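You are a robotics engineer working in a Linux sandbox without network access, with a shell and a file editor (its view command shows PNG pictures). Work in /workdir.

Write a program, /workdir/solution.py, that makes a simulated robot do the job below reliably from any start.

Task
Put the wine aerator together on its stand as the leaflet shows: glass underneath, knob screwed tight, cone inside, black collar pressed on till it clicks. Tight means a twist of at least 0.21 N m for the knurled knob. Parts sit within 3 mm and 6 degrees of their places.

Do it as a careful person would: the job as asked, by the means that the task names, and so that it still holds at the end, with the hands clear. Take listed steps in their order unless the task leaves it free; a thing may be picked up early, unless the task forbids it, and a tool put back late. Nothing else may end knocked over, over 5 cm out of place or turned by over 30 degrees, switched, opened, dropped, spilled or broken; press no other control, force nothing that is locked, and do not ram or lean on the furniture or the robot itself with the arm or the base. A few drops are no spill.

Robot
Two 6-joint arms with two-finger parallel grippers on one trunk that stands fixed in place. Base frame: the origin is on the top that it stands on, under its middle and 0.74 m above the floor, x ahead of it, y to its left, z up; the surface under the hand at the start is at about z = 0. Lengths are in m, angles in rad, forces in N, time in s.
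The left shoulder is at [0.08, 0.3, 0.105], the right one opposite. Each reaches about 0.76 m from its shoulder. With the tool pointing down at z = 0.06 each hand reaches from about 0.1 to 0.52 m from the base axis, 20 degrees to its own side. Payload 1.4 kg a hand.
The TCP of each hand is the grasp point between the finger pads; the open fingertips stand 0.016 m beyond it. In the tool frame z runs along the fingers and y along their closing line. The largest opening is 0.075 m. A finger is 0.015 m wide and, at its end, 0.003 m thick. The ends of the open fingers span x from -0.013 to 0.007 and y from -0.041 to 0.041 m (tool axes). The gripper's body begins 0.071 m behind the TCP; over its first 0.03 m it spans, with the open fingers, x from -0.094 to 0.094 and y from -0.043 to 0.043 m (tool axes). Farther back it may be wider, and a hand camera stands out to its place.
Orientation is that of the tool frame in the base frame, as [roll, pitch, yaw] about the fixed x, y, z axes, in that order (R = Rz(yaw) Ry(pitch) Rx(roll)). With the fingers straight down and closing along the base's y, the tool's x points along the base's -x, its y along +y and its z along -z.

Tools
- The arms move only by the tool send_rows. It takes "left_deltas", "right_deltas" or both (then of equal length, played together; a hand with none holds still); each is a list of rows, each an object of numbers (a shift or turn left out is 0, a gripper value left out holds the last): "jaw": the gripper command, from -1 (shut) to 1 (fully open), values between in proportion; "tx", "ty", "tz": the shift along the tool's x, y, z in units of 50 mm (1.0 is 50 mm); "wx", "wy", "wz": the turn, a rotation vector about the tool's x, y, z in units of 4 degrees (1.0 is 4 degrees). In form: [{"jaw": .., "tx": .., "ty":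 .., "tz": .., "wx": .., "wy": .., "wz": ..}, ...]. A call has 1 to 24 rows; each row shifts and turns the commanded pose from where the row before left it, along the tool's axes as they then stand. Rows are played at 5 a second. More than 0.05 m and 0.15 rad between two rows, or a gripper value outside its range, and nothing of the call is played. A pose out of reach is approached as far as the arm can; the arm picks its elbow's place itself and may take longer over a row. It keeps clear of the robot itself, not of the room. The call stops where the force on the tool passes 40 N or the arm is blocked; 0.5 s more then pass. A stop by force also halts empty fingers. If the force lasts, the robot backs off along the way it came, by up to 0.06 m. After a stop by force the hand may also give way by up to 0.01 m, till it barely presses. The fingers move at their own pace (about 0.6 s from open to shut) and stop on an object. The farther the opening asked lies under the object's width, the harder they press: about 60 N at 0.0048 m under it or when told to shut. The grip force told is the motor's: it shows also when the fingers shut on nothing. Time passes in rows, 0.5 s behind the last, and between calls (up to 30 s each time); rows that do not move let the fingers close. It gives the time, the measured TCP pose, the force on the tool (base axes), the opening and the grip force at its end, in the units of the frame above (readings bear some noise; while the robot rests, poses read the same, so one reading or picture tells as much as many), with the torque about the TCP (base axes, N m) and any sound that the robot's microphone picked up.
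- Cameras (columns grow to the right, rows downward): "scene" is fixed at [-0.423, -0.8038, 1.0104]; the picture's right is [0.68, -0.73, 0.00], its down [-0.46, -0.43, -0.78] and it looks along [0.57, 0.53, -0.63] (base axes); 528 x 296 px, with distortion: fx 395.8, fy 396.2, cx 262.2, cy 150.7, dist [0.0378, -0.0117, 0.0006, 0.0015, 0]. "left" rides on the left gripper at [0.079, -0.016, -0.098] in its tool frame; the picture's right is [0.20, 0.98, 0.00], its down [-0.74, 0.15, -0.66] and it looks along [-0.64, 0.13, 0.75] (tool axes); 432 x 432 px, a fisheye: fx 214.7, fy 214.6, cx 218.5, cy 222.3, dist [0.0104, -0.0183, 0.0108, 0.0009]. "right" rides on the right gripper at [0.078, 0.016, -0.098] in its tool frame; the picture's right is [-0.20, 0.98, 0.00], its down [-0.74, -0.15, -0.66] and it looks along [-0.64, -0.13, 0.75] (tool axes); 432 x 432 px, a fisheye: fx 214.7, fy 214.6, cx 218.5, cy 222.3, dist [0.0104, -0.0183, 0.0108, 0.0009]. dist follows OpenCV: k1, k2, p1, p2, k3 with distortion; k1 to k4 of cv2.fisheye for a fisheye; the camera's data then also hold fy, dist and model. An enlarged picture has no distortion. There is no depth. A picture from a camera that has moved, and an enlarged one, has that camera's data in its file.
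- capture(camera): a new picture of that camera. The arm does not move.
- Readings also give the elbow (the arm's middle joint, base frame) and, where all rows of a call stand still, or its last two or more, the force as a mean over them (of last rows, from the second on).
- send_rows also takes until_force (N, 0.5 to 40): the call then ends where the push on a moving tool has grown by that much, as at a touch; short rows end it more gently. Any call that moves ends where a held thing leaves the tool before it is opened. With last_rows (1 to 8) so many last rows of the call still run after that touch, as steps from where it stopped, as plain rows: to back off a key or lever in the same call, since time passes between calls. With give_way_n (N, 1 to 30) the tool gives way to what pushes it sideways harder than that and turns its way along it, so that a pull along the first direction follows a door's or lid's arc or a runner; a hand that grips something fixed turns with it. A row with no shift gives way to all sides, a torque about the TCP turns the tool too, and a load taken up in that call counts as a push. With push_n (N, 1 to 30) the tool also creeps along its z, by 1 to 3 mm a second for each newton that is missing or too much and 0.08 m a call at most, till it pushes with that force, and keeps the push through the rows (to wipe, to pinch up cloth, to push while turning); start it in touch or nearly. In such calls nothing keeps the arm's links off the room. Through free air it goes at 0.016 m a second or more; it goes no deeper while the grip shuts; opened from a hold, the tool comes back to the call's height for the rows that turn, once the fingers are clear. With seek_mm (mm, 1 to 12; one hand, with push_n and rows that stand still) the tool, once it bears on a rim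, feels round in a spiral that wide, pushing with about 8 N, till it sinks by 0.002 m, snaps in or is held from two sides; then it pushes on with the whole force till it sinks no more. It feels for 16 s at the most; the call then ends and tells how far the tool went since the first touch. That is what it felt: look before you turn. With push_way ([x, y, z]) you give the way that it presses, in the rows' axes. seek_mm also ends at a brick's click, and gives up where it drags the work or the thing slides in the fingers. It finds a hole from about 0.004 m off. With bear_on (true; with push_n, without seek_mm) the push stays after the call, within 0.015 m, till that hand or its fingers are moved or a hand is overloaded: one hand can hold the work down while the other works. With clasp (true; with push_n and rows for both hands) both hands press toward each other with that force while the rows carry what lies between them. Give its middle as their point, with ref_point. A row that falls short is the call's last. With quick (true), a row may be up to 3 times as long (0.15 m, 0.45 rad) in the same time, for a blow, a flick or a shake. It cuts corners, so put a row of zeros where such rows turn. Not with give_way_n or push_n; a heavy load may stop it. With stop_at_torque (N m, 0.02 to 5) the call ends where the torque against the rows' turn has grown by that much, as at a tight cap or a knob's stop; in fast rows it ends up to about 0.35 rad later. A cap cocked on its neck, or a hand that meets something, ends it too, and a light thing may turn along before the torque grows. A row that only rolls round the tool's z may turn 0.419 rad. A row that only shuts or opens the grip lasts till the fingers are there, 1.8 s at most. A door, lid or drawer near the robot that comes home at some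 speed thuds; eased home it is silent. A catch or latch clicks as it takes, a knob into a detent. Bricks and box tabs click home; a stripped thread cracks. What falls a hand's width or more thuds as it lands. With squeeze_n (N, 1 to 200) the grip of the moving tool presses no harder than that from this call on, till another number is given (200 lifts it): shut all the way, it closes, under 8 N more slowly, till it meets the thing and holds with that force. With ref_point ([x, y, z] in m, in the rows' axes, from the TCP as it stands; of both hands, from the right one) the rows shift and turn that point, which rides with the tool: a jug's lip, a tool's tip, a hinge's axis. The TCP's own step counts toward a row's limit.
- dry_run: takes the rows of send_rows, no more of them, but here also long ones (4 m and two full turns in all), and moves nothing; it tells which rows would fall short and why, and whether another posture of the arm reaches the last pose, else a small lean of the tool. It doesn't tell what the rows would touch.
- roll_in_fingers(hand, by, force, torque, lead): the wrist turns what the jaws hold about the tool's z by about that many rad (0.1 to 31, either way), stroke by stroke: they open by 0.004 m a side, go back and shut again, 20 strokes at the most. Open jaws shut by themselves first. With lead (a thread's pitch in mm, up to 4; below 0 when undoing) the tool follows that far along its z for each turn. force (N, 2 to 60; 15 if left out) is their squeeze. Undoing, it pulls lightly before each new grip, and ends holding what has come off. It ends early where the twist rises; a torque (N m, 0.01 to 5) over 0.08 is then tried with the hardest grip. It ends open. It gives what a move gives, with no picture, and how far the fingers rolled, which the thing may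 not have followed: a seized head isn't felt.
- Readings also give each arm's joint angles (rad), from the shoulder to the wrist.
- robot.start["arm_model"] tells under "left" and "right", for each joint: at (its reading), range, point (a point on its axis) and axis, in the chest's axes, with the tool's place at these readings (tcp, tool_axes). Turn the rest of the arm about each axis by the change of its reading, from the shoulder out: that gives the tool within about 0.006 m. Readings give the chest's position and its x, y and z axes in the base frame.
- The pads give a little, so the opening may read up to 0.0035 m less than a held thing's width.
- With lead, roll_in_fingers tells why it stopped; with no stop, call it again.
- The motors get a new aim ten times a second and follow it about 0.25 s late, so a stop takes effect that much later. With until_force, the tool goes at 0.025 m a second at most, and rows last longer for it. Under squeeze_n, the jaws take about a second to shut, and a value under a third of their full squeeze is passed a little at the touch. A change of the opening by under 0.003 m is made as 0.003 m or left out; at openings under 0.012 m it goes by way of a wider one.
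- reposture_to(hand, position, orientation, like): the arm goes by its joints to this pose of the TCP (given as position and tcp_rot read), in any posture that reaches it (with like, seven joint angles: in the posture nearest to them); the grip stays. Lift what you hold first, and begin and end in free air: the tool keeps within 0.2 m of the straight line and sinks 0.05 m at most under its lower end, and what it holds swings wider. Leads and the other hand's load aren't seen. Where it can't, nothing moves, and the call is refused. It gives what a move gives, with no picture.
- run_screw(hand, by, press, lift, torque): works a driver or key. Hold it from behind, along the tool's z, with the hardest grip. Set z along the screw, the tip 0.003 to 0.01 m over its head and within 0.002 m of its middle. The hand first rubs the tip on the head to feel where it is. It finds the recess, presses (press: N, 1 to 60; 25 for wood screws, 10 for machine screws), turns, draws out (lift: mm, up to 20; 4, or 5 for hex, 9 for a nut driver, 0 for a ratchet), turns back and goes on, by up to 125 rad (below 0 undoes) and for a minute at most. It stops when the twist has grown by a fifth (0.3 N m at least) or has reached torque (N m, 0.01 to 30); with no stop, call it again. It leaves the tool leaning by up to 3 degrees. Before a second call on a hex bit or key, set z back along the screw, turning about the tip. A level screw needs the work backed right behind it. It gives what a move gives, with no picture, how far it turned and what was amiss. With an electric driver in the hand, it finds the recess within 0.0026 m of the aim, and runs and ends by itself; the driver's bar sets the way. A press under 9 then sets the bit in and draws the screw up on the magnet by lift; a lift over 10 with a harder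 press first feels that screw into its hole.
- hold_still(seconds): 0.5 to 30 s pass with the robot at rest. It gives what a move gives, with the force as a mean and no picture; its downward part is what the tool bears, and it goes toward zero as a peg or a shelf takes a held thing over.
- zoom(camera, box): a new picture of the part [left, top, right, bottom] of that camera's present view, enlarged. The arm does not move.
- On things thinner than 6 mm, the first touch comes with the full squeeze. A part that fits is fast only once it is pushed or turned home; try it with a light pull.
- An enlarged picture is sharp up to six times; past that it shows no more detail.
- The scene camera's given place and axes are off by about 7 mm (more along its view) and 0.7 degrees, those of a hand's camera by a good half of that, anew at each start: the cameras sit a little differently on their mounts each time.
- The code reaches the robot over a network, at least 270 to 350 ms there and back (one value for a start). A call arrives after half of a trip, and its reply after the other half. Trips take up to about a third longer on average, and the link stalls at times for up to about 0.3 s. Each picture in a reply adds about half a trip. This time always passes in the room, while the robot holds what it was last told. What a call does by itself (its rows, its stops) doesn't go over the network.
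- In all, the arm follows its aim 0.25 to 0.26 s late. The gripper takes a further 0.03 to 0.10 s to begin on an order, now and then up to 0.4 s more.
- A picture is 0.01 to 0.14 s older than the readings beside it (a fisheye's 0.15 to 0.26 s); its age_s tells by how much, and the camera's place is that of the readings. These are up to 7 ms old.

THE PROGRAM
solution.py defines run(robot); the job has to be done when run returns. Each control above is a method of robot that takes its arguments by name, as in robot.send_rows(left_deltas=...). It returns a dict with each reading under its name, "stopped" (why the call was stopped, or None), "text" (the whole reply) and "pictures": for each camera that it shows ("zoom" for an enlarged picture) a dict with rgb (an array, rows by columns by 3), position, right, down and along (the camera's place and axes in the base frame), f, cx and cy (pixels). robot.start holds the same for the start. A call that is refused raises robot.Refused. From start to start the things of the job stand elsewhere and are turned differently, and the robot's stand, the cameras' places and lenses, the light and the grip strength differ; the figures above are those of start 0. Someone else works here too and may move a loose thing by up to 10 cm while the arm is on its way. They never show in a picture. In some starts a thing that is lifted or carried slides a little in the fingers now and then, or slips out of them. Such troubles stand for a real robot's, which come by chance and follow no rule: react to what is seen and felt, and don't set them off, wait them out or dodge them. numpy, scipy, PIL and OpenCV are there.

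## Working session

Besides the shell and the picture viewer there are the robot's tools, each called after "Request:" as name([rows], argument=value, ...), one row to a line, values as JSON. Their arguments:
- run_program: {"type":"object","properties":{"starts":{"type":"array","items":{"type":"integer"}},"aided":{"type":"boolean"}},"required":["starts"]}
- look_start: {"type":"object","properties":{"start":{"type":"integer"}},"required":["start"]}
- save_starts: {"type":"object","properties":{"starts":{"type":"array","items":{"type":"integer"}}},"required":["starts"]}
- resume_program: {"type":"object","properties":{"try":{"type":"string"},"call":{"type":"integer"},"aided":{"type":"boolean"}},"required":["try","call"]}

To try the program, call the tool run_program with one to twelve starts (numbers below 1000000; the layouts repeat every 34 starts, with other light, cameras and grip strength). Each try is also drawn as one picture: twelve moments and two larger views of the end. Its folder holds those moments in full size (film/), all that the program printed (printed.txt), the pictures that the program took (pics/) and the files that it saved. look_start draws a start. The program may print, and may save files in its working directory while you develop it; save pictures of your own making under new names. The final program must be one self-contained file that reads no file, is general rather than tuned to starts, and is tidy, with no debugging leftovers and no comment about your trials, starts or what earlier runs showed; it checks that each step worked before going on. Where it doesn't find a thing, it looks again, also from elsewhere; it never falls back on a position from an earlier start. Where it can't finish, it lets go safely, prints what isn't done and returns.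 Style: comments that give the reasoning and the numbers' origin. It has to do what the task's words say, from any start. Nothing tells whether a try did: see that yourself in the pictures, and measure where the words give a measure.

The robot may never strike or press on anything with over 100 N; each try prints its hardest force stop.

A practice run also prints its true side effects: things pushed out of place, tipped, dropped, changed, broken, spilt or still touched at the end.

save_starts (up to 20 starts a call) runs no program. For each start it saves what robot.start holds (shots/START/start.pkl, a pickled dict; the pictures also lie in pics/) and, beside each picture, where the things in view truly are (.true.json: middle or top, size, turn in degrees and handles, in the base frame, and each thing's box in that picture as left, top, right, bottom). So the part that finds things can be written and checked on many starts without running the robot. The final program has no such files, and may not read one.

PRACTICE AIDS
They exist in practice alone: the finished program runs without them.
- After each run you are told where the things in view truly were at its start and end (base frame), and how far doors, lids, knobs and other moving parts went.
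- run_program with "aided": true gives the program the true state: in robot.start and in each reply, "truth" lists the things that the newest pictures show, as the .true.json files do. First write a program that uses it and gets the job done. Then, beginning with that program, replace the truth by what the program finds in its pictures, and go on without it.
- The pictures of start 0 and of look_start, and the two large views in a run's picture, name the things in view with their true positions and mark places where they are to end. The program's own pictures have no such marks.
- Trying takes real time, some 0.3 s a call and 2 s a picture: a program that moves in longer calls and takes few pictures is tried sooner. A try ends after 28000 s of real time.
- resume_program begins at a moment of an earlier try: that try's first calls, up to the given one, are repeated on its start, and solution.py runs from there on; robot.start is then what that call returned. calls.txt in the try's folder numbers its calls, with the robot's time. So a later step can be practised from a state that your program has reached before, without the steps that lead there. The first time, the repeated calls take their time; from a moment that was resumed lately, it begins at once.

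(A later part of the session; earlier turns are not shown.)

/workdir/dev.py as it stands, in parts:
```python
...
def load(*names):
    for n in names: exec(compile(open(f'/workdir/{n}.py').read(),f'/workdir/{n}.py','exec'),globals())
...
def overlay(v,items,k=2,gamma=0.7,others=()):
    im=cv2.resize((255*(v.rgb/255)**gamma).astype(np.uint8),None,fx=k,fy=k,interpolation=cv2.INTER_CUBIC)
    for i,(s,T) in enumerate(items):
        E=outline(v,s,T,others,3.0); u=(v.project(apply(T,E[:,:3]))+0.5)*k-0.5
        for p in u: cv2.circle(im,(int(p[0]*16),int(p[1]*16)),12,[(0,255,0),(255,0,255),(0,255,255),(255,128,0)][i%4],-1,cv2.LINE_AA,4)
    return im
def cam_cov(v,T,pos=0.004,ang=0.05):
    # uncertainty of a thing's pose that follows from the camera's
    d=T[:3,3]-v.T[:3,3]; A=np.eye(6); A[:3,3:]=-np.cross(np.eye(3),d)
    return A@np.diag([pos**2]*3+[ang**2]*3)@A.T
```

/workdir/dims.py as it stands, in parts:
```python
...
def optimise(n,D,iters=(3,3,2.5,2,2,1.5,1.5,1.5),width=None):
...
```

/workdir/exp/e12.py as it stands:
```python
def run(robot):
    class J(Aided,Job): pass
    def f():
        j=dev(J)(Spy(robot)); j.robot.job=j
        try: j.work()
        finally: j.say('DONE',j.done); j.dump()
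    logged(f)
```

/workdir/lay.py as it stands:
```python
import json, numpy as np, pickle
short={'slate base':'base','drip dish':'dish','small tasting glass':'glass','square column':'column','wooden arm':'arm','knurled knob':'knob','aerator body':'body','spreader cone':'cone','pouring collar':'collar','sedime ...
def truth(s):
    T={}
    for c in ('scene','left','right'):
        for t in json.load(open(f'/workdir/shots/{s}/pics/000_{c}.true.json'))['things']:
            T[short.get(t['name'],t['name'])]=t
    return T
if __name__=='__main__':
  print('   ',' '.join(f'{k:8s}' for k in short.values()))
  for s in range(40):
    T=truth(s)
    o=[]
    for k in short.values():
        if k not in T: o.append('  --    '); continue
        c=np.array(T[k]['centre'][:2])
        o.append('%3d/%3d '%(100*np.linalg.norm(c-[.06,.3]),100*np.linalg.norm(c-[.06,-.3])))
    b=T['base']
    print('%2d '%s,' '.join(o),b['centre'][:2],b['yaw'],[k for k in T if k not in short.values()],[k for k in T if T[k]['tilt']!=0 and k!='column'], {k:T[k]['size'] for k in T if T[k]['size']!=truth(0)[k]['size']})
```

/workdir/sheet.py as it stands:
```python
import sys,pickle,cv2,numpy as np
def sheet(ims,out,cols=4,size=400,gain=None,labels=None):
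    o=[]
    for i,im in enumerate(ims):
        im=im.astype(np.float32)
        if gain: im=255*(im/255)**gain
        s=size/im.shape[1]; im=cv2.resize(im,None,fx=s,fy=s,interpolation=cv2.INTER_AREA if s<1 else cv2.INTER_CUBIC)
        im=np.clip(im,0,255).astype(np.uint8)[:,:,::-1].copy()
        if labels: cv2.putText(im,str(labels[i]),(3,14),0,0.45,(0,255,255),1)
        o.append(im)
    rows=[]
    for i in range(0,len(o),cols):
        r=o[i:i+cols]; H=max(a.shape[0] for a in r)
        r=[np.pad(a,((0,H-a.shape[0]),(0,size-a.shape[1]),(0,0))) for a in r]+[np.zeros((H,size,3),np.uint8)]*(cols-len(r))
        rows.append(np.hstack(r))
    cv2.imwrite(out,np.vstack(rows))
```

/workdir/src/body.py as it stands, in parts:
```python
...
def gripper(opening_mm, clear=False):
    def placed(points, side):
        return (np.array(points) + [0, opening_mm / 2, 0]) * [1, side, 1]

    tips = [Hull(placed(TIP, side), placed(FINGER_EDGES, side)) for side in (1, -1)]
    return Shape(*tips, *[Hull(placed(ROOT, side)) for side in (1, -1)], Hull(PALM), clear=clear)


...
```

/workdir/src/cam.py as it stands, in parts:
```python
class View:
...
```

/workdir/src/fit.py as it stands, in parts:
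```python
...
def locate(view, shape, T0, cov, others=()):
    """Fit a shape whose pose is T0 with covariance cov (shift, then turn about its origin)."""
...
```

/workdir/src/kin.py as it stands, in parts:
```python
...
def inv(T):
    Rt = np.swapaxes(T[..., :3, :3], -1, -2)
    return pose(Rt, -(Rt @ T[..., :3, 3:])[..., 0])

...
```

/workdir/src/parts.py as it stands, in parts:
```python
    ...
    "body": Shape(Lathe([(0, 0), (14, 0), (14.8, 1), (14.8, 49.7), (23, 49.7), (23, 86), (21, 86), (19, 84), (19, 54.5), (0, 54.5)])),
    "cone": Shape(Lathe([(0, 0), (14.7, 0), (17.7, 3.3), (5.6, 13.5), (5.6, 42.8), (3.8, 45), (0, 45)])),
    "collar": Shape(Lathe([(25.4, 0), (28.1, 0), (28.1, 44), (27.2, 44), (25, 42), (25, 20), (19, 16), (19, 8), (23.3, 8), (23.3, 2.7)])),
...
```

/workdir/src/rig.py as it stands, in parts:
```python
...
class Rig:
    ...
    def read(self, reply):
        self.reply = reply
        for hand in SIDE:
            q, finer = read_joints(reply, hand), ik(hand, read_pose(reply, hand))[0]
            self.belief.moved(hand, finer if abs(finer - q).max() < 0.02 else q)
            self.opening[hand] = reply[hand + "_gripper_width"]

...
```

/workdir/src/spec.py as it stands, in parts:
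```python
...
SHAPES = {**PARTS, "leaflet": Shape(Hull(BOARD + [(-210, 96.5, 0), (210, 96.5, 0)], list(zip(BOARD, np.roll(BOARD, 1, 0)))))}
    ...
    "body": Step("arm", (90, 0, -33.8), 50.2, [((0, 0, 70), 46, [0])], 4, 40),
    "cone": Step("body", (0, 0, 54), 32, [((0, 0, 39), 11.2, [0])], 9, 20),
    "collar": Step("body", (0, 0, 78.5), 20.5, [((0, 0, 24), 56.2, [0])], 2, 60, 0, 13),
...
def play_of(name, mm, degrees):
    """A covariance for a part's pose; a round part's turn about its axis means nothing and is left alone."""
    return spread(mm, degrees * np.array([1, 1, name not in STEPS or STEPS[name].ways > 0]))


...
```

```bash
cd /workdir; grep -v "fit[0-9]*@" runs/029_start0/log.txt | cut -c1-150 | head -150
```

```text
 10    0s cpu   9 plan dish 1.3 left False
 30   66s cpu  12 line up dish [-0.  -0.2  0.7] [-0.4 -0.1 -0.1]
 32   71s cpu  13 down dish 0 [ 0.1 -0.5  1.5] [ 0.2 -0.   0.1]
 36   82s cpu  13 seated? dish [ 0.4 -0.2  0.3] [-0.   0.2 -0. ]
 36   82s cpu  14 plan glass 0.7 right False
 58  141s cpu  16 line up glass [-1.  -0.3 -0.3] [ 0.1  0.1 -0. ]
 60  146s cpu  17 line up glass [0.6 0.6 1.6] [ 0.3 -0.  -0.1]
 62  151s cpu  17 down glass 7.0 [1.2 1.  7.6] [ 0.3 -0.2 -0.1]
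 64  156s cpu  17 down glass 0 [1.1 0.6 1.8] [ 0.4 -0.4  0.1]
 68  166s cpu  18 seated? glass [0.1 0.7 1.5] [ 0.4  0.2 -0. ]
 68  166s cpu  18 plan column 5.3 left False
 91  230s cpu  20 line up column [ 2.  -2.   3.4] [-0.1 -1.2 -0.3]
 93  234s cpu  21 line up column [ 0.5 -0.1  0.7] [0.1 0.2 0.2]
 95  240s cpu  21 down column 37.3 [ 1.4 -0.2 37.9] [-0.1 -0.2 -0.2]
 97  245s cpu  21 down column 23.3 [ 3.2 -4.1 37. ] [-1.5 -1.7 -0.9]
101  256s cpu  22 seated? column [-0.  -0.1  0.2] [ 0.2 -0.  -0.1]
101  256s cpu  22 plan arm 3.6 left False
121  309s cpu  25 line up arm [ 0.   0.8 -0.7] [ 0.1  0.1 -0.3]
123  314s cpu  26 line up arm [0.3 0.7 0.4] [ 0.1 -0.2  0.2]
125  319s cpu  26 down arm 8.8 [0.2 0.2 7.9] [-0.  -0.2  0.1]
127  324s cpu  26 down arm 0 [0.1 0.1 0.2] [-0.3 -0.1 -0.1]
131  334s cpu  27 seated? arm [-0.   0.2 -0.1] [0.1 2.1 0. ]
131  334s cpu  27 plan knob 0.5 right False
Trouble with the knob: the knob is not where it was
   LOST knob last [0.106 0.181 0.   ] {'name': 'knurled knob', 'centre': [0.063, 0.115, 0.011], 'size': [0.032, 0.032, 0.022], 'yaw': -37.0, 'tilt': 0
148  374s cpu  29 plan knob 0.8 right False
169  425s cpu  32 line up knob [1.3 0.7 2. ] [ 0.2 -0.3 -0.1]
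171  430s cpu  32 line up knob [ 0.3 -0.3  0.5] [ 0.  -0.1 -0. ]
173  434s cpu  32 down knob 0 [ 0.3  0.5 -0.7] [-0.2  0.   0.2]
177  445s cpu  33 seated? knob [-0.4 -0.2  0. ] [-0.3 -0.3 -0. ]
198  504s cpu  36 stroke 0 153.0 -50 0.01
206  526s cpu  37 stroke 0 152.6 -50 0.01
215  552s cpu  37 stroke 0 152.0 -50 0.04
223  574s cpu  38 stroke 0 151.6 -50 0.01
232  600s cpu  39 stroke 0 151.2 -50 0.01
241  625s cpu  40 stroke 0 150.9 -50 -0.03
249  647s cpu  41 stroke 0 150.5 -50 -0.02
258  672s cpu  41 stroke 0 150.2 -50 0.03
267  697s cpu  42 stroke 0 149.8 -50 -0.01
275  719s cpu  43 stroke 0 149.5 -50 0.0
284  744s cpu  44 stroke 0 149.2 -50 0.02
293  770s cpu  45 stroke 0 148.9 -50 0.04
301  792s cpu  45 stroke 0 148.5 -50 0.01
310  818s cpu  46 stroke 0 148.1 -50 0.0
318  839s cpu  47 stroke 0 147.8 -50 0.04
326  861s cpu  48 stroke 0 147.4 -50 -0.04
343  914s cpu  48 stroke True 147.1 -50 -0.02
359  963s cpu  49 stroke True 146.8 -50 0.04
375 1013s cpu  50 stroke True 146.4 -50 0.05
392 1066s cpu  50 stroke True 146.1 -50 0.03
409 1119s cpu  51 stroke True 145.7 -50 -0.01
   MOVED 424 dish [0.375, -0.011, 0.029] -> [0.372, -0.013, 0.029] 129.0 127.0 tilt 0
   MOVED 425 glass [0.375, -0.012, 0.061] -> [0.371, -0.012, 0.061] 7.0 5.0 tilt 0
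425 1169s cpu  52 stroke True 145.6 -40 0.42
   MOVED 435 base [0.351, 0.023, 0.03] -> [0.346, 0.024, 0.03] -67.0 -71.0 tilt 0
   MOVED 435 dish [0.368, -0.013, 0.029] -> [0.36, -0.013, 0.029] 124.0 120.0 tilt 0
   MOVED 435 glass [0.37, -0.012, 0.061] -> [0.362, -0.013, 0.061] 4.0 0.0 tilt 0
   MOVED 435 arm [0.35, 0.024, 0.158] -> [0.345, 0.025, 0.158] -68.0 -72.0 tilt 0
   MOVED 436 base [0.346, 0.024, 0.03] -> [0.342, 0.025, 0.03] -71.0 -77.0 tilt 0
   MOVED 436 dish [0.36, -0.013, 0.029] -> [0.352, -0.014, 0.029] 120.0 114.0 tilt 0
   MOVED 436 glass [0.362, -0.013, 0.061] -> [0.355, -0.013, 0.061] 0.0 -6.0 tilt 0
   MOVED 436 arm [0.345, 0.025, 0.158] -> [0.341, 0.026, 0.158] -72.0 -78.0 tilt 0
436 1197s cpu  53 stroke True 145.6 20 0.42
439 1203s cpu  54 plan body 0.5 left False
462 1256s cpu  56 line up body [-0.3  1.   3.8] [-0.1 -0.2  0. ]
464 1261s cpu  56 line up body [ 0.5 -0.5  1.1] [-0.1 -0.1  0.1]
466 1266s cpu  57 down body 44.2 [ 1.6 -0.9 45.4] [-0.3 -0.3 -0. ]
468 1272s cpu  57 down body 30.2 [ 1.5 -0.8 31.4] [-0.2 -0.2  0.1]
470 1277s cpu  58 down body 16.2 [ 1.5 -0.9 18.1] [-0.2 -0.   0.1]
472 1283s cpu  58 down body 0 [ 1.6 -1.2  1.2] [-0.1  0.3 -0. ]
476 1294s cpu  58 seated? body [ 0.8  0.8 -0.8] [-0.1  0.6 -0. ]
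476 1294s cpu  59 plan cone 0.8 right False
500 1356s cpu  61 line up cone [ 1.1 -1.7 -0.8] [-0.3  0.1 -0.2]
502 1360s cpu  61 line up cone [-1.2 -0.6 -0.9] [-0.1  0.3  0. ]
504 1364s cpu  61 line up cone [ 0.7  1.1 -1. ] [-0.1  0.1 -0. ]
506 1369s cpu  61 line up cone [-1.5 -0.2 -0.8] [-0.3  0.4  0. ]
508 1373s cpu  62 line up cone [-1.  -0.  -0.8] [-0.4  0.4  0. ]
510 1378s cpu  62 down cone 26.0 [ 3.9  2.2 36.3] [ 1.5 -1.5  0.1]
Trouble with the cone: the cone stands on the rim of its seat
511 1384s cpu  62 plan cone 0.3 right False
517 1395s cpu  63 line up cone [ 0.   1.1 -2.4] [0.  0.2 0.1]
519 1399s cpu  63 line up cone [-1.4 -1.2 -0.5] [-0.4  0.4  0.1]
521 1403s cpu  63 line up cone [-0.8 -0.3 -0.8] [-0.3  0.4 -0.1]
523 1409s cpu  63 down cone 26.0 [ 3.6  2.3 36.1] [ 1.3 -1.5 -0.1]
Trouble with the cone: the cone stands on the rim of its seat
524 1415s cpu  63 plan cone 0.3 right False
530 1426s cpu  64 line up cone [-0.7  0.  -0.9] [-0.   0.1  0.1]
532 1431s cpu  65 down cone 26.0 [ 3.8  1.8 35.8] [ 1.6 -1.8  0. ]
Trouble with the cone: the cone stands on the rim of its seat
533 1438s cpu  65 plan cone 0.3 right False
539 1448s cpu  66 line up cone [-0.9 -0.9 -0.6] [-0.3  0.2 -0.1]
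541 1452s cpu  66 line up cone [-0.8  0.6 -1. ] [-0.1  0.2  0.2]
543 1458s cpu  66 down cone 26.0 [ 4.8  2.3 35.9] [ 1.4 -1.6 -0.2]
Trouble with the cone: the cone stands on the rim of its seat
544 1464s cpu  66 plan cone 0.3 right False
550 1475s cpu  67 line up cone [-0.8 -0.8 -0.3] [-0.4  0.2  0.2]
552 1479s cpu  67 line up cone [-1.  -1.7 -0.4] [-0.6  0.2 -0. ]
554 1483s cpu  67 line up cone [ 0.1 -0.3 -0.7] [-0.2  0.2  0. ]
556 1488s cpu  68 down cone 26.0 [ 2.6  2.  36. ] [ 1.3 -1.6 -0. ]
Trouble with the cone: the cone stands on the rim of its seat
557 1495s cpu  68 plan cone 0.3 right False
563 1505s cpu  69 line up cone [-1.2 -0.4 -0.5] [-0.1  0.1  0.1]
565 1510s cpu  69 line up cone [-0.4 -0.8 -0.7] [-0.3  0.  -0.1]
567 1515s cpu  69 down cone 26.0 [ 3.4  2.  36.1] [ 1.4 -1.6  0.2]
Trouble with the cone: the cone stands on the rim of its seat
568 1521s cpu  69 plan cone 0.3 right False
574 1532s cpu  70 line up cone [ 0.6  0.9 -2.2] [-0.   0.2  0. ]
576 1536s cpu  70 line up cone [-0.4 -0.4 -0.7] [-0.1  0.3 -0.2]
578 1541s cpu  70 down cone 26.0 [ 4.7  4.1 35.9] [ 1.9 -1.7 -0. ]
Trouble with the cone: the cone stands on the rim of its seat
579 1548s cpu  70 plan cone 0.3 right False
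585 1558s cpu  71 line up cone [-0.1 -0.3 -0.8] [-0.2  0.   0. ]
587 1563s cpu  71 down cone 26.0 [ 4.7  3.8 35.4] [ 1.5 -1.4 -0.1]
Trouble with the cone: the cone stands on the rim of its seat
588 1569s cpu  71 plan cone 0.3 right False
594 1580s cpu  72 line up cone [-1.2 -0.1 -0.8] [0.  0.  0.1]
596 1584s cpu  72 line up cone [-0.4 -0.3 -0.7] [-0.2  0.2 -0. ]
598 1589s cpu  73 down cone 26.0 [ 4.   2.9 35.2] [ 1.3 -1.5 -0.1]
Trouble with the cone: the cone stands on the rim of its seat
599 1596s cpu  73 plan cone 0.3 right False
605 1606s cpu  73 line up cone [-0.5 -0.2 -0.5] [-0.2  0.3 -0. ]
607 1611s cpu  74 down cone 26.0 [ 5.1  3.6 35.3] [ 1.3 -1.4  0.1]
Trouble with the cone: the cone stands on the rim of its seat
608 1618s cpu  74 plan cone 0.3 right False
614 1628s cpu  74 line up cone [-0.4 -0.8 -0.7] [-0.3  0.2  0.2]
616 1633s cpu  75 down cone 26.0 [ 4.1  3.5 35.2] [ 1.4 -1.4 -0. ]
Trouble with the cone: the cone stands on the rim of its seat
617 1640s cpu  75 plan cone 0.3 right False
623 1650s cpu  76 line up cone [-0.3 -0.3  0. ] [-0.1  0.1  0.1]
625 1655s cpu  76 down cone 26.0 [ 4.4  3.4 35.2] [ 1.3 -1.4 -0.1]
Trouble with the cone: the cone stands on the rim of its seat
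628 1670s cpu  76 DONE ['dish', 'glass', 'column', 'arm', 'knob', 'body']
```

```bash
cd /workdir && export OMP_NUM_THREADS=1 OPENBLAS_NUM_THREADS=1; cat > fv.py <<'E'
"""fv.py run idx... : overlays of recorded fits (green = fit, magenta = prior)"""
from dev import *
import glob
def fits(run): return pickle.load(open(f'runs/{run}/fits.pkl','rb'))
def view_of(run,f):
    v=View.__new__(View); v.__dict__.update(f['view'])
    p=glob.glob(f'runs/{run}/pics/{f["call"]:03d}_*.png'); p=[x for x in p if 'zoom' in x] or [x for x in p if v.camera in x]
    v.rgb=cv2.imread(p[0])[:,:,::-1].copy(); return v
def screens_of(f):
    o=[(SHAPES[k],T,-.0003) for k,T in f['things'].items() if k!=f['name']]
    return o+[(gripper(round(op*1000)),T,.0006) for T,op,q in f['hands'].values()]
if __name__=='__main__':
    ims=[];lab=[];run=None;plain=False;cols=4;size=400
    for a in sys.argv[1:]:
        if '_start' in a: run=a; F=fits(run); continue
        if a[0]=='c': cols=int(a[1:]); size=1560//cols; continue
        plain=a[0]=='p'; f=F[int(a.lstrip('p'))]; v=view_of(run,f); s=SHAPES[f['name']]
        ims.append(overlay(v,[] if plain else [(s,f['T'])]+([(s,f['T0'])] if f['q']<.18 or f['m']>15 else []),2,.6,screens_of(f))); lab.append('%s %s %s q%.2f'%(run[4:],a,f['name'],f['q']))
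    sheet(ims,'tmp/a.png',cols,size,labels=lab)
E
grep -E "@(47[6-9]|4[89][0-9]|50[0-9]|510) " runs/029_start0/log.txt | cut -c1-140
```

```text
      fit274@476 left body q=0.53 m=5.9 n=426 move [ 2.6 -2.4 -2.2  0.5  0.1  0. ] vs truth [-1.  1. -5.]
      fit275@476 left arm q=0.39 m=1.7 n=274 move [-1.   0.4 -0.7  0.1  0.1  0.1] vs truth [-5.  3. -3.]
      fit276@482 right cone q=0.22 m=3.1 n=322 move [-6.8  1.5 -3.2 -0.5  0.6  0.4] vs truth [-13.   2.  -3.]
      fit277@484 right cone q=0.29 m=1.9 n=415 move [-0.7  0.9  0.9 -0.2 -0.3 -0. ] vs truth [-10.   2.   1.]
      fit278@486 right cone q=0.30 m=0.6 n=411 move [-0.6 -0.2 -1.2  0.   0.3  0. ] vs truth [-10.   1.  -1.]
      fit279@488 right cone q=0.29 m=0.8 n=442 move [ 0.2  0.   0.4 -0.   0.   0. ] vs truth [-9.  1.  0.]
      fit280@490 right cone q=0.30 m=1.1 n=453 move [-0.2  0.3 -0.3 -0.   0.1  0.1] vs truth [-9.  1. -0.]
      fit281@493 right cone q=0.32 m=0.9 n=343 move [ 0.7  1.1  0.1 -0.2 -0.3 -0. ] vs truth [-9.  2.  1.]
      fit282@496 right cone q=0.30 m=0.1 n=365 move [ 0.1  0.2 -0.1  0.3  0.2 -0. ] vs truth [-6. -3.  3.]
      fit283@497 right base q=0.30 m=1.5 n=575 move [ 3.8  1.6  1.2  0.2 -0.2 -1. ] vs truth [0. 5. 1.]
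      fit284@498 right body q=0.44 m=1.2 n=381 move [ 0.9  0.5  0.  -0.   0.1  0.3] vs truth [-1.  3. -3.]
      fit285@500 right body q=0.48 m=3.5 n=323 move [ 0.9 -1.2 -0.2 -0.   0.2 -0.1] vs truth [-1.  2. -3.]
      fit286@500 right cone q=0.33 m=0.1 n=243 move [-0.1  0.   0.1  0.1 -0.1  0. ] vs truth [-8. -2.  2.]
      fit287@502 right body q=0.47 m=0.1 n=336 move [-0.2  0.   0.1 -0.   0.1  0. ] vs truth [-2.  3. -3.]
      fit288@502 right cone q=0.35 m=0.1 n=246 move [ 0.1  0.1 -0.1  0.2 -0.1 -0. ] vs truth [-8. -2.  2.]
      fit289@504 right body q=0.45 m=0.4 n=335 move [-0.3  0.2 -0.2 -0.   0.2  0. ] vs truth [-2.  3. -3.]
      fit290@504 right cone q=0.32 m=0.3 n=254 move [ 0.1  0.2  0.1  0.3 -0.2 -0. ] vs truth [-8. -3.  2.]
      fit291@506 right body q=0.46 m=0.2 n=338 move [-0.   0.  -0.2 -0.   0.1  0. ] vs truth [-2.  3. -3.]
      fit292@506 right cone q=0.34 m=0.3 n=247 move [ 0.1  0.2  0.   0.3 -0.2 -0. ] vs truth [-8. -3.  2.]
      fit293@508 right body q=0.47 m=0.6 n=343 move [-0.1  0.4 -0.3 -0.   0.   0. ] vs truth [-2.  4. -3.]
      fit294@508 right cone q=0.35 m=0.2 n=248 move [ 0.2  0.2 -0.1  0.2 -0.1 -0. ] vs truth [-9. -2.  2.]
      fit295@510 right body q=0.47 m=0.6 n=269 move [ 1.   0.5 -0.4 -0.   0.3 -0.1] vs truth [-1.  4. -4.]
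      fit296@510 right cone q=0.27 m=1.0 n=221 move [-0.1  0.  -0.4  0.   0.4  0. ] vs truth [-9. -2.  1.]
```

```bash
cd /workdir && export OMP_NUM_THREADS=1 OPENBLAS_NUM_THREADS=1; python fv.py c3 029_start0 280 p280 281 294 p294 p296
```

```text
Traceback (most recent call last):
  File "/workdir/fv.py", line 17, in <module>
    plain=a[0]=='p'; f=F[int(a.lstrip('p'))]; v=view_of(run,f); s=SHAPES[f['name']]
                                                ~~~~~~~^^^^^^^
  File "/workdir/fv.py", line 8, in view_of
    v.rgb=cv2.imread(p[0])[:,:,::-1].copy(); return v
                     ~^^^
IndexError: list index out of range
```

View /workdir/tmp/a.png

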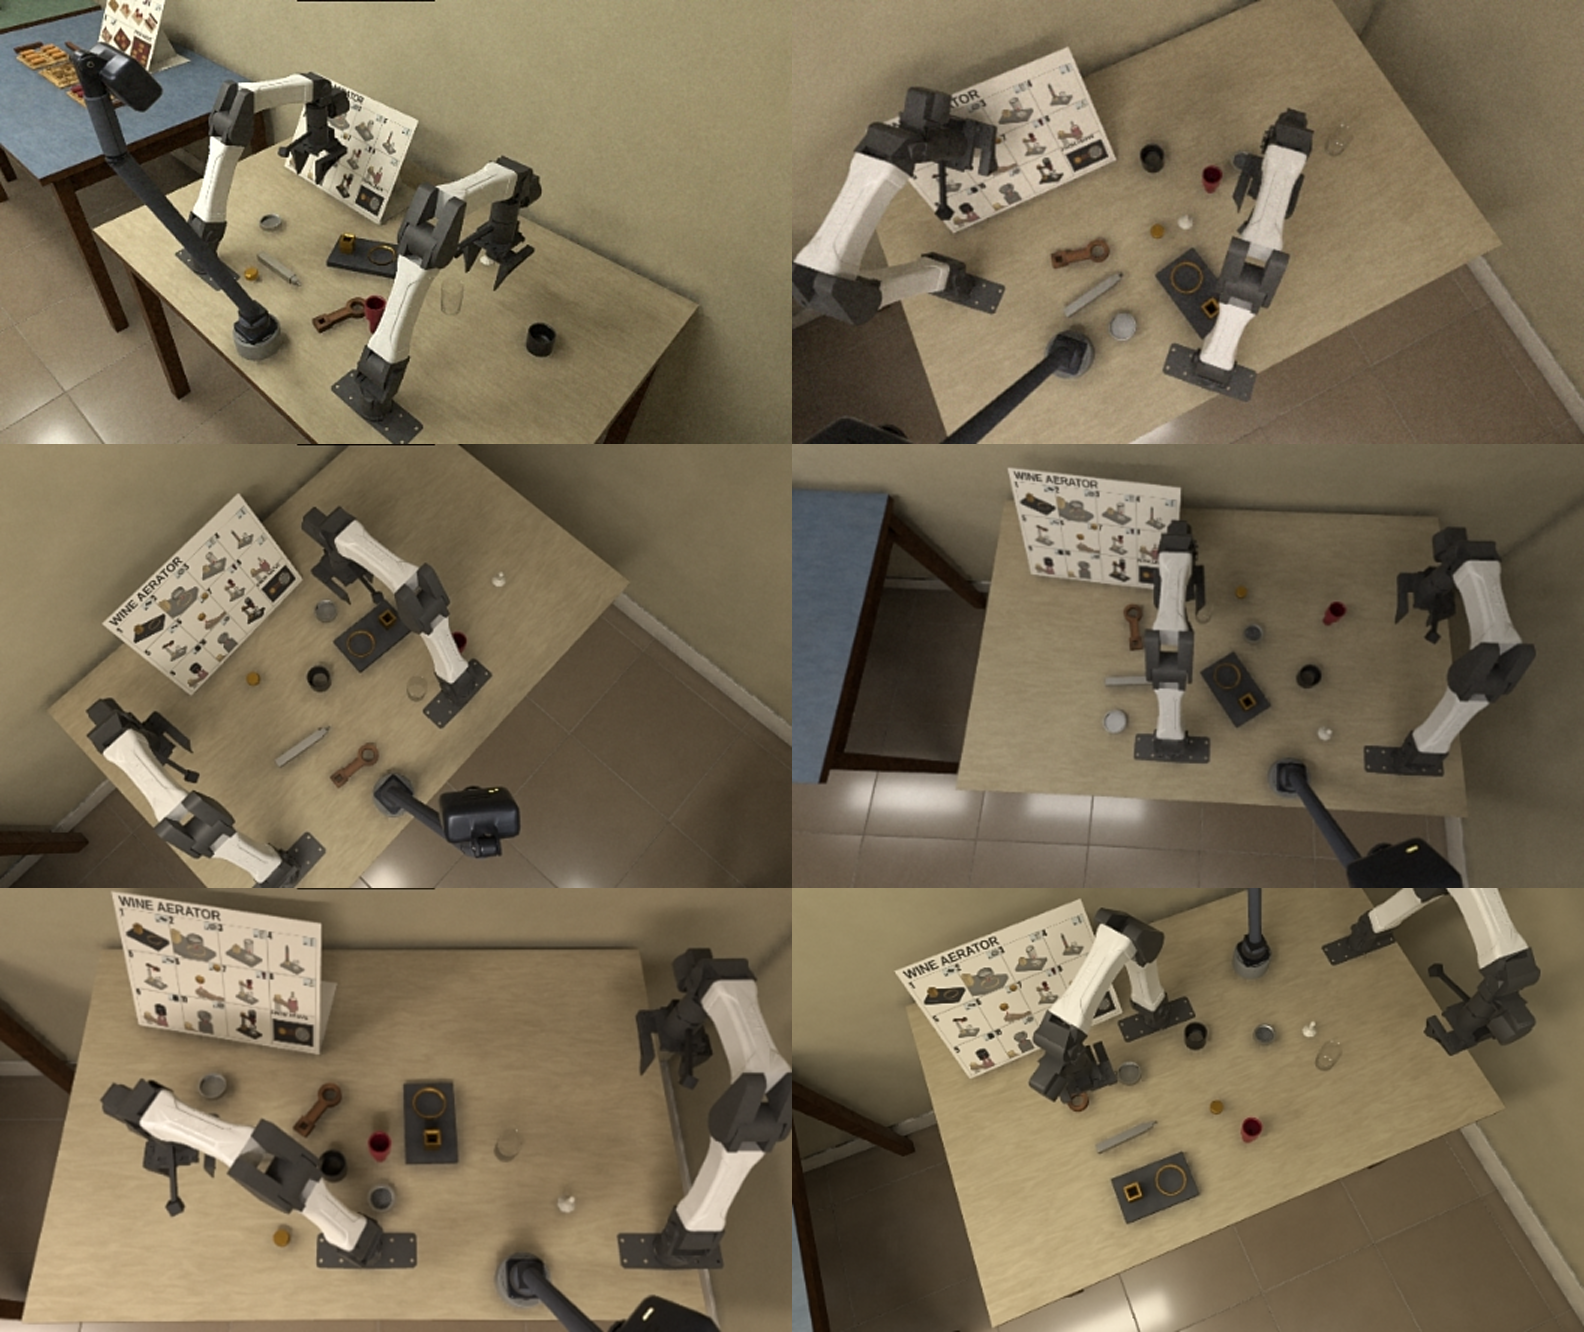

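```bash
cd /workdir && ls runs/029_start0/pics | wc -l; ls runs/029_start0/pics | grep png | tr '\n' ' ' | cut -c1-2500; ls runs/029_start3/pics | wc -l
```

```text
462
000_left.png 000_right.png 000_scene.png 001_zoom.png 002_zoom.png 003_zoom.png 004_zoom.png 005_zoom.png 006_zoom.png 007_zoom.png 009_zoom.png 010_zoom.png 011_zoom.png 019_zoom.png 022_zoom.png 025_zoom.png 029_zoom.png 033_zoom.png 034_left.png 036_zoom.png 039_zoom.png 042_zoom.png 048_zoom.png 057_zoom.png 060_zoom.png 062_zoom.png 065_zoom.png 069_zoom.png 073_zoom.png 074_right.png 075_zoom.png 077_zoom.png 080_zoom.png 082_zoom.png 085_zoom.png 090_zoom.png 098_zoom.png 100_zoom.png 103_left.png 105_left.png 109_left.png 114_left.png 115_left.png 116_zoom.png 118_zoom.png 120_zoom.png 123_zoom.png 125_zoom.png 130_zoom.png 135_zoom.png 137_zoom.png 140_zoom.png 143_zoom.png 148_zoom.png 149_zoom.png 150_zoom.png 151_zoom.png 153_zoom.png 155_zoom.png 158_zoom.png 160_zoom.png 164_zoom.png 173_zoom.png 175_zoom.png 176_zoom.png 177_zoom.png 180_scene.png 181_left.png 182_right.png 183_zoom.png 186_zoom.png 188_zoom.png 190_zoom.png 193_zoom.png 195_zoom.png 198_zoom.png 202_zoom.png 203_right.png 204_zoom.png 206_zoom.png 208_zoom.png 210_zoom.png 215_zoom.png 221_zoom.png 224_zoom.png 226_zoom.png 228_zoom.png 230_zoom.png 232_zoom.png 234_zoom.png 240_zoom.png 243_zoom.png 248_zoom.png 252_zoom.png 258_zoom.png 262_zoom.png 267_zoom.png 270_zoom.png 277_zoom.png 280_zoom.png 287_zoom.png 290_zoom.png 295_zoom.png 299_zoom.png 305_zoom.png 308_zoom.png 315_zoom.png 318_zoom.png 323_zoom.png 326_zoom.png 333_zoom.png 336_zoom.png 342_zoom.png 346_zoom.png 351_zoom.png 354_zoom.png 361_zoom.png 364_zoom.png 369_zoom.png 372_zoom.png 378_zoom.png 381_zoom.png 396_zoom.png 399_zoom.png 413_zoom.png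 416_zoom.png 430_zoom.png 433_zoom.png 448_zoom.png 451_zoom.png 465_zoom.png 469_zoom.png 482_zoom.png 483_zoom.png 486_zoom.png 495_zoom.png 499_zoom.png 501_zoom.png 503_zoom.png 505_zoom.png 507_zoom.png 510_zoom.png 513_zoom.png 514_left.png 515_left.png 516_zoom.png 519_zoom.png 521_zoom.png 523_zoom.png 525_zoom.png 527_zoom.png 529_zoom.png 533_zoom.png 539_zoom.png 541_zoom.png 544_zoom.png 546_zoom.png 548_zoom.png 551_zoom.png 554_zoom.png 555_zoom.png 556_zoom.png 558_zoom.png 560_zoom.png 562_zoom.png 564_zoom.png 566_zoom.png 568_zoom.png 571_zoom.png 572_zoom.png 573_zoom.png 576_zoom.png 578_zoom.png 580_zoom.png 582_zoom.png 585_zoom.png 586_zoom.png 587_zoom.png 589_zoom.png 591_zoom.png 594_zoom.png 595_zoom.png 596_zoom.png 598_zoom.png 600_zoom.png 602_zoom.png 606_zoom.png 607_zoom.png 608_zoom.png 610_zoom.png 612_zoom.png 614_zoom.pn
2118
```

```bash
cd /workdir && export OMP_NUM_THREADS=1 OPENBLAS_NUM_THREADS=1; python - <<'E'
s=open('fv.py').read()
s=s.replace('''    p=glob.glob(f'runs/{run}/pics/{f["call"]:03d}_*.png'); p=[x for x in p if 'zoom' in x] or [x for x in p if v.camera in x]
    v.rgb=cv2.imread(p[0])[:,:,::-1].copy(); return v''','''    p=pic_files(run).get(f['call']) if v.model!='fisheye' or pic_files(run).get(f['call'],'').endswith(v.camera+'.png') else None
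    v.rgb=cv2.imread(p or f'runs/{run}/pics/000_{v.camera}.png')[:,:,::-1].copy(); return v
@functools.cache
def pic_files(run):
    calls=[int(l.split()[0]) for l in open(f'runs/{run}/calls.txt') if l.split()[-1] in ('zoom','capture')]
    files=sorted((p for p in glob.glob(f'runs/{run}/pics/*.png') if '/000_' not in p),key=lambda p:int(p.split('/')[-1].split('_')[0]))
    return dict(zip(calls[::-1],files[::-1]))''')
open('fv.py','w').write(s)
E
grep -cE "zoom|capture" runs/029_start0/calls.txt; python fv.py c3 029_start0 280 p280 281 294 p294 p296
```

```text
228
```

View /workdir/tmp/a.png

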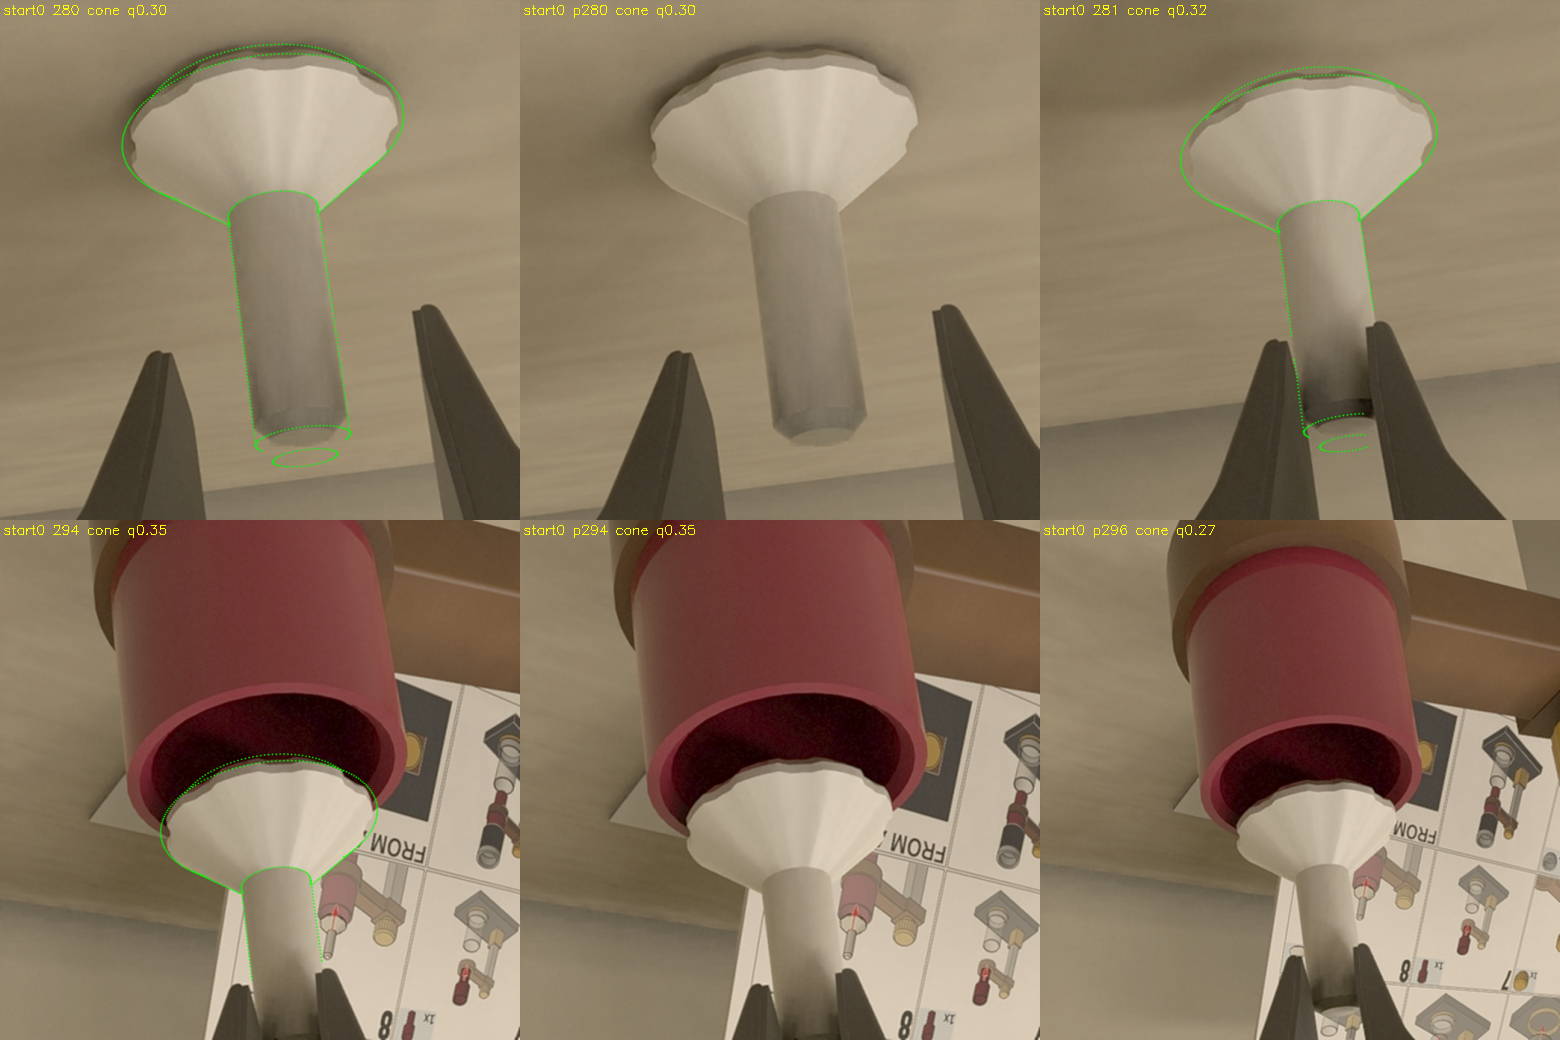

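```bash
cd /workdir && cat dims.py; python -c "
import lay
for k,t in lay.truth(0).items(): print(k,t['size'],t['foot_top_z'])"; grep -h "shut to\|opening" runs/029*/log.txt | head
```

```text
from fv import *
import copy
def params(shape):
    out=[]
    for k,s in enumerate(shape.solids):
        for c in (0,1):
            vals=s.rz[:,c]; seen=set()
            for i in range(len(vals)):
                if i in seen or (c==0 and vals[i]==0): continue
                grp=[j for j in range(len(vals)) if abs(vals[j]-vals[i])<1e-9 and (c==1 and vals[i] in (vals.min(),vals.max()) or abs(j-i) in (0,1,len(vals)-1))]
                seen|=set(grp)
                out.append((k,c,grp,0.00002 if c==1 and abs(vals[i]-FIX/1000)<1e-7 else 0.001))
        if s.at[0]!=0: out.append((k,'at',0,0.002))
    return out
def build(shape,P,x):
    sh=copy.copy(shape); sh.solids=[copy.copy(s) for s in shape.solids]
    for s in sh.solids: s.rz=s.rz.copy(); s.at=s.at.copy(); s.table=None
    for (k,c,g,_),d in zip(P,x):
        if c=='at': sh.solids[k].at[0]+=d
        else: sh.solids[k].rz[g,c]+=d
    return sh
def optimise(n,D,iters=(3,3,2.5,2,2,1.5,1.5,1.5),width=None):
    shape=PARTS[n]; P=params(shape); x=np.zeros(len(P)); sig=np.array([p[3] for p in P])
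    for i,(k,c,g,_) in enumerate(P):
        if c==0 and width and abs(shape.solids[k].rz[g[0],0]-width/1000)<1e-6: sig[i]=0.0001
    for reach in iters:
        sh=build(shape,P,x); var=[build(shape,P,x+1e-8*e) for e in np.eye(len(P))]
        A=np.diag(1/sig**2); b=-x/sig**2; keep=[]
        for d in D:
            v,T=d['v'],d['T']; eye=apply(inv(T),v.T[:3,3]); step=2.7*np.linalg.norm(eye)/v.f[0]
            E=sh.edges(eye,step); u=v.project(apply(T,E[:,:3]))
            m=(E[:,6]>0)&(u>3).all(1)&(u<v.size-4).all(1)
            if not sh.clear: m&=~sh.hides(E[:,:3],eye)
            for other,To,slack in d.get('others',()): m&=~other.hides(apply(inv(To)@T,E[:,:3]),apply(inv(To),v.T[:3,3]),slack)
            W,u,nn=in_picture(v,T,E[m]); dd,w=nearest_edges(v,u,nn,reach)
            Jt=np.stack([((v.project(W+1e-5*e)-u)*nn).sum(1)/1e-5 for e in np.eye(3)],1); J=np.c_[Jt,np.cross(W-T[:3,3],Jt)]
            K=np.stack([(((s.edges(eye,step)[m,:3]-E[m,:3])@T[:3,:3].T)*Jt).sum(1)/1e-8 for s in var],1)
            k=w*E[m,6]/(1+(dd/(reach/2))**2)**2/2
            info=np.linalg.inv(d['cov']); off=np.r_[T[:3,3]-d['T0'][:3,3],rotvec(T[:3,:3]@d['T0'][:3,:3].T)]
            Hi=np.linalg.inv((J.T*k)@J+info); g=(J.T*k)@dd-info@off; B=(J.T*k)@K
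            A+=(K.T*k)@K-B.T@Hi@B; b+=(K.T*k)@dd-B.T@Hi@g; keep.append((Hi,g,B)); d['q']=2*k.sum()/E[m,6].sum()
        dx=np.linalg.solve(A,b); x+=dx
        for d,(Hi,g,B) in zip(D,keep): d['T']=nudge(d['T'],Hi@(g-B@dx),d['T'][:3,3])
    sh=build(shape,P,x); sd=np.sqrt(np.diag(np.linalg.inv(A))); S=build(shape,P,sd)
    for s,s2,s0 in zip(sh.solids,S.solids,shape.solids):
        print(n,'at %.1f'%(s.at[0]*1000),' '.join('(%.1f,%.1f|%.1f,%.1f)'%(*a*1000,*(b-c)*1000) for a,b,c in zip(s.rz,s2.rz,s0.rz)))
    print('   q',np.round([d['q'] for d in D],2))
    return sh

if __name__=='__main__':
    import glob
    n=sys.argv[1]; FIX=float(sys.argv[2]); W=float(sys.argv[3]); dz=float(sys.argv[4]); D=[]
    for pat in sys.argv[5:]:
      for run in sorted(glob.glob('runs/%s*/fits.pkl'%pat)):
        for f in pickle.load(open(run,'rb')):
            if f['name']==n and f['q']>0.22 and f['view']['camera']!='scene':
                v=fview(f); T=f['T']@shift(z=dz/1000); D.append(dict(v=v,T=T,T0=T,cov=cam_cov(v,T,0.002,0.008)+play_of(n,.5,.3),others=scr(f),f=f))
    D=D[::max(1,len(D)//45)]; print(len(D))
    sh=optimise(n,D,width=W)
    pick=D[::max(1,len(D)//6)][:6]
    sheet([overlay(d['v'],[(sh,d['T'])],others=d['others']) for d in pick],'tmp/a.png',3,520)
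base [0.18, 0.11, 0.06] [0.0, 0.06]
dish [0.06, 0.06, 0.017] [0.0, 0.017]
glass [0.052, 0.051, 0.074] [0.0, 0.074]
column [0.02, 0.02, 0.159] [0.0, 0.02]
arm [0.132, 0.05, 0.016] [0.0, 0.017]
body [0.046, 0.046, 0.086] [0.0, 0.086]
cone [0.036, 0.036, 0.045] [0.0, 0.045]
sieve [0.056, 0.056, 0.023] [0.0, 0.023]
knob [0.032, 0.032, 0.022] [0.0, 0.022]
collar [0.056, 0.056, 0.044] [0.0, 0.044]
leaflet [0.42, 0.193, 0.265] [0.0, 0.265]
```

```bash
cd /workdir && export OMP_NUM_THREADS=1 OPENBLAS_NUM_THREADS=1; python - <<'E'
s=open('dims.py').read()
s=s.replace("abs(vals[i]-FIX/1000)<1e-7","min(abs(vals[i]-f/1000) for f in FIX)<1e-7")
s=s[:s.index("if __name__")]+'''if __name__=='__main__':
    n=sys.argv[1]; FIX=[float(a) for a in sys.argv[2].split(',')]; W=float(sys.argv[3]); D=[]
    for pat in sys.argv[4:]:
      for run in sorted(glob.glob('runs/%s*/fits.pkl'%pat)):
        run=run.split('/')[1]; F=[f for f in fits(run) if f['name']==n and f['q']>0.2 and f['view']['camera']!='scene' and f['n']>150]
        keep=[]
        for f in F:
            R=inv(f['view']['T'])@f['T']; key=np.r_[R[:3,3]*100,R[:3,2]*5]
            if all(np.linalg.norm(key-k)>1 for k in keep): keep.append(key); D.append((run,f))
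    D=D[::max(1,len(D)//40)]; print(len(D)); E=[]
    for run,f in D:
        v=view_of(run,f); cov=cam_cov(v,f['T'],0.004,0.008)+play_of(n,.5,.3); o=screens_of(f)
        T=locate(v,SHAPES[n],f['T'],cov,o)[0]; E.append(dict(v=v,T=T,T0=T,cov=cov,others=o,f=f))
    sh=optimise(n,E,width=W)
    pick=E[::max(1,len(E)//6)][:6]
    sheet([overlay(d['v'],[(sh,d['T'])],others=d['others']) for d in pick],'tmp/a.png',3,480)
'''
open('dims.py','w').write(s)
s=open('src/parts.py').read()
s=s.replace("[(0, 0), (14.7, 0), (17.7, 3.3), (5.6, 13.5), (5.6, 42.8), (3.8, 45), (0, 45)]","[(0, 0), (15, 0), (17.8, 3), (17.8, 4), (6, 14), (6, 43), (4, 45), (0, 45)]")
open('src/parts.py','w').write(s)
E
python dims.py cone 0,45 0 029
```

```text
13
cone at 0.0 (0.0,0.0|0.0,0.0) (15.6,0.0|0.2,0.0) (18.0,2.4|0.0,0.1) (18.0,3.9|0.0,0.1) (6.0,13.9|0.0,0.1) (6.0,43.0|0.0,0.0) (4.0,45.0|0.0,0.0) (0.0,45.0|0.0,0.0)
   q [0.5  0.56 0.49 0.5  0.49 0.48 0.47 0.44 0.5  0.53 0.5  0.47 0.47]
```

```bash
cd /workdir && export OMP_NUM_THREADS=1 OPENBLAS_NUM_THREADS=1; sed -i 's/(0, 0), (15, 0), (17.8, 3), (17.8, 4), (6, 14)/(0, 0), (15.6, 0), (18, 2.4), (18, 4), (6, 14)/' src/parts.py; sed -i 's/39), 11.2, /39), 12, /' src/spec.py
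(python dims.py dish 0,17 0 029; python dims.py glass 0,74 0 029;python dims.py column 0,159 0 029; python dims.py knob 0,22 0 029 ) > tmp/o1 2>&1 &
(python dims.py arm 0 0 029; python dims.py body 0,86 0 029; python dims.py base 20 55 029; python dims.py collar 0,44 0 029; cp tmp/a.png tmp/b.png) > tmp/o2 2>&1; wait; cat tmp/o1 tmp/o2
```

```text
Shell command timed out.
Tool interaction exceeded 880.0 seconds.
```

```bash

```

```text
(no output)
```

```bash
cd /workdir; pkill -f dims.py; cat tmp/o1 tmp/o2; free -m; grep -n cone src/parts.py src/spec.py | cut -c1-170
```

```text
               total        used        free      shared  buff/cache   available
Mem:            3984         276        3801          13          61        3707
Swap:              0           0           0
src/parts.py:18:    "cone": Shape(Lathe([(0, 0), (15.6, 0), (18, 2.4), (18, 4), (6, 14), (6, 43), (4, 45), (0, 45)])),
src/spec.py:29:    "cone": Step("body", (0, 0, 54), 32, [((0, 0, 39), 12, [0])], 9, 20),
src/spec.py:63:    "cone": [0, 107], "collar": [0, 90, 180], "sieve": [0, 180]}.items()}
```

```bash
cd /workdir && export OMP_NUM_THREADS=1 OPENBLAS_NUM_THREADS=1; sed -i "s/T=locate(v,SHAPES\[n\],f\['T'\],cov,o)\[0\]; /T=locate(v,SHAPES[n],f['T'],cov,o)[0]; v.__dict__.pop('maps',0); /; s#len(D)//40#len(D)//24#" dims.py
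ulimit -v 2500000; for a in "dish 0,17 0" "glass 0,74 0" "column 0,159 0" "knob 0,22 0" "body 0,86 0" "collar 0,44 0"; do timeout 80 python dims.py $a 029; done
```

```text
44
dish at 0.0 (0.0,0.0|0.0,0.0) (28.0,0.0|1.0,0.0) (30.0,1.5|0.1,0.1) (30.0,17.0|0.1,0.0) (27.4,17.0|0.1,0.0) (25.9,15.5|0.1,0.0) (25.9,4.0|0.1,0.1) (0.0,4.0|0.0,0.1)
   q [0.66 0.58 0.57 0.66 0.61 0.61 0.64 0.72 0.69 0.65 0.56 0.55 0.49 0.59 0.36 0.73 0.7  0.68 0.66 0.55 0.55 0.65 0.45 0.72 0.68 0.62 0.58 0.55 0.61 0.39 0.71 0.71 0.64
 0.58 0.55 0.58 0.65 0.73 0.72 0.67 0.57 0.57 0.62 0.66]
19
glass at 0.0 (0.0,0.0|0.0,0.0) (23.2,0.0|0.0,0.0) (25.9,74.0|0.0,0.0) (24.0,74.0|1.0,0.0) (21.5,6.0|1.0,1.0) (0.0,6.0|0.0,1.0)
   q [0.44 0.4  0.4  0.4  0.37 0.34 0.33 0.38 0.34 0.4  0.37 0.35 0.42 0.34 0.39 0.35 0.41 0.4  0.33]
33
column at 0.0 (0.0,0.0|0.0,0.0) (8.7,0.0|0.2,0.0) (10.0,1.4|0.0,0.1) (10.0,130.0|0.0,0.1) (7.0,130.0|0.0,0.1) (7.0,144.0|0.0,0.1) (5.6,144.6|0.1,0.1) (0.0,144.6|0.0,0.1)
column at 0.0 (0.0,145.0|0.0,0.1) (4.0,145.0|0.0,0.1) (4.0,157.7|0.0,0.1) (3.0,159.0|0.0,0.0) (0.0,159.0|0.0,0.0)
   q [0.62 0.53 0.58 0.6  0.58 0.65 0.52 0.67 0.58 0.57 0.52 0.66 0.27 0.52 0.74 0.76 0.54 0.68 0.57 0.68 0.51 0.54 0.54 0.63 0.49 0.56 0.53 0.61 0.56 0.64 0.48 0.49 0.57]
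25
knob at 0.0 (0.0,0.0|0.0,0.0) (11.0,0.0|0.0,0.0) (11.0,6.0|0.0,0.0) (16.0,6.0|0.0,0.0) (16.0,19.4|0.0,0.0) (14.0,22.0|0.0,0.0) (0.0,22.0|0.0,0.0)
   q [0.48 0.51 0.55 0.42 0.42 0.41 0.45 0.51 0.53 0.54 0.47 0.49 0.5  0.42 0.51 0.37 0.41 0.44 0.44 0.41 0.43 0.48 0.46 0.47 0.5 ]
35
body at 0.0 (0.0,0.0|0.0,0.0) (15.0,0.0|0.0,0.0) (15.0,0.0|0.0,0.1) (15.0,49.2|0.0,0.0) (23.3,49.2|0.0,0.0) (23.3,86.0|0.0,0.0) (21.3,86.0|0.0,0.0) (19.2,83.9|0.0,0.0) (19.2,54.4|0.0,0.2) (0.0,54.4|0.0,0.2)
   q [0.57 0.6  0.58 0.62 0.58 0.61 0.63 0.5  0.59 0.58 0.52 0.67 0.62 0.56 0.61 0.6  0.59 0.55 0.63 0.54 0.54 0.35 0.33 0.54 0.63 0.6  0.63 0.62 0.63 0.67 0.64 0.55 0.59
 0.53 0.61]
12
collar at 0.0 (25.2,0.0|0.7,0.0) (28.4,0.0|0.0,0.0) (28.4,44.0|0.0,0.0) (28.3,44.0|0.0,0.0) (25.2,42.4|0.0,0.0) (25.2,20.1|0.0,0.2) (19.4,16.4|0.6,0.7) (19.4,8.0|0.6,0.8) (23.1,8.0|0.8,0.8) (23.1,2.6|0.8,0.9)
   q [0.49 0.48 0.35 0.5  0.5  0.41 0.68 0.67 0.44 0.52 0.53 0.39]
```

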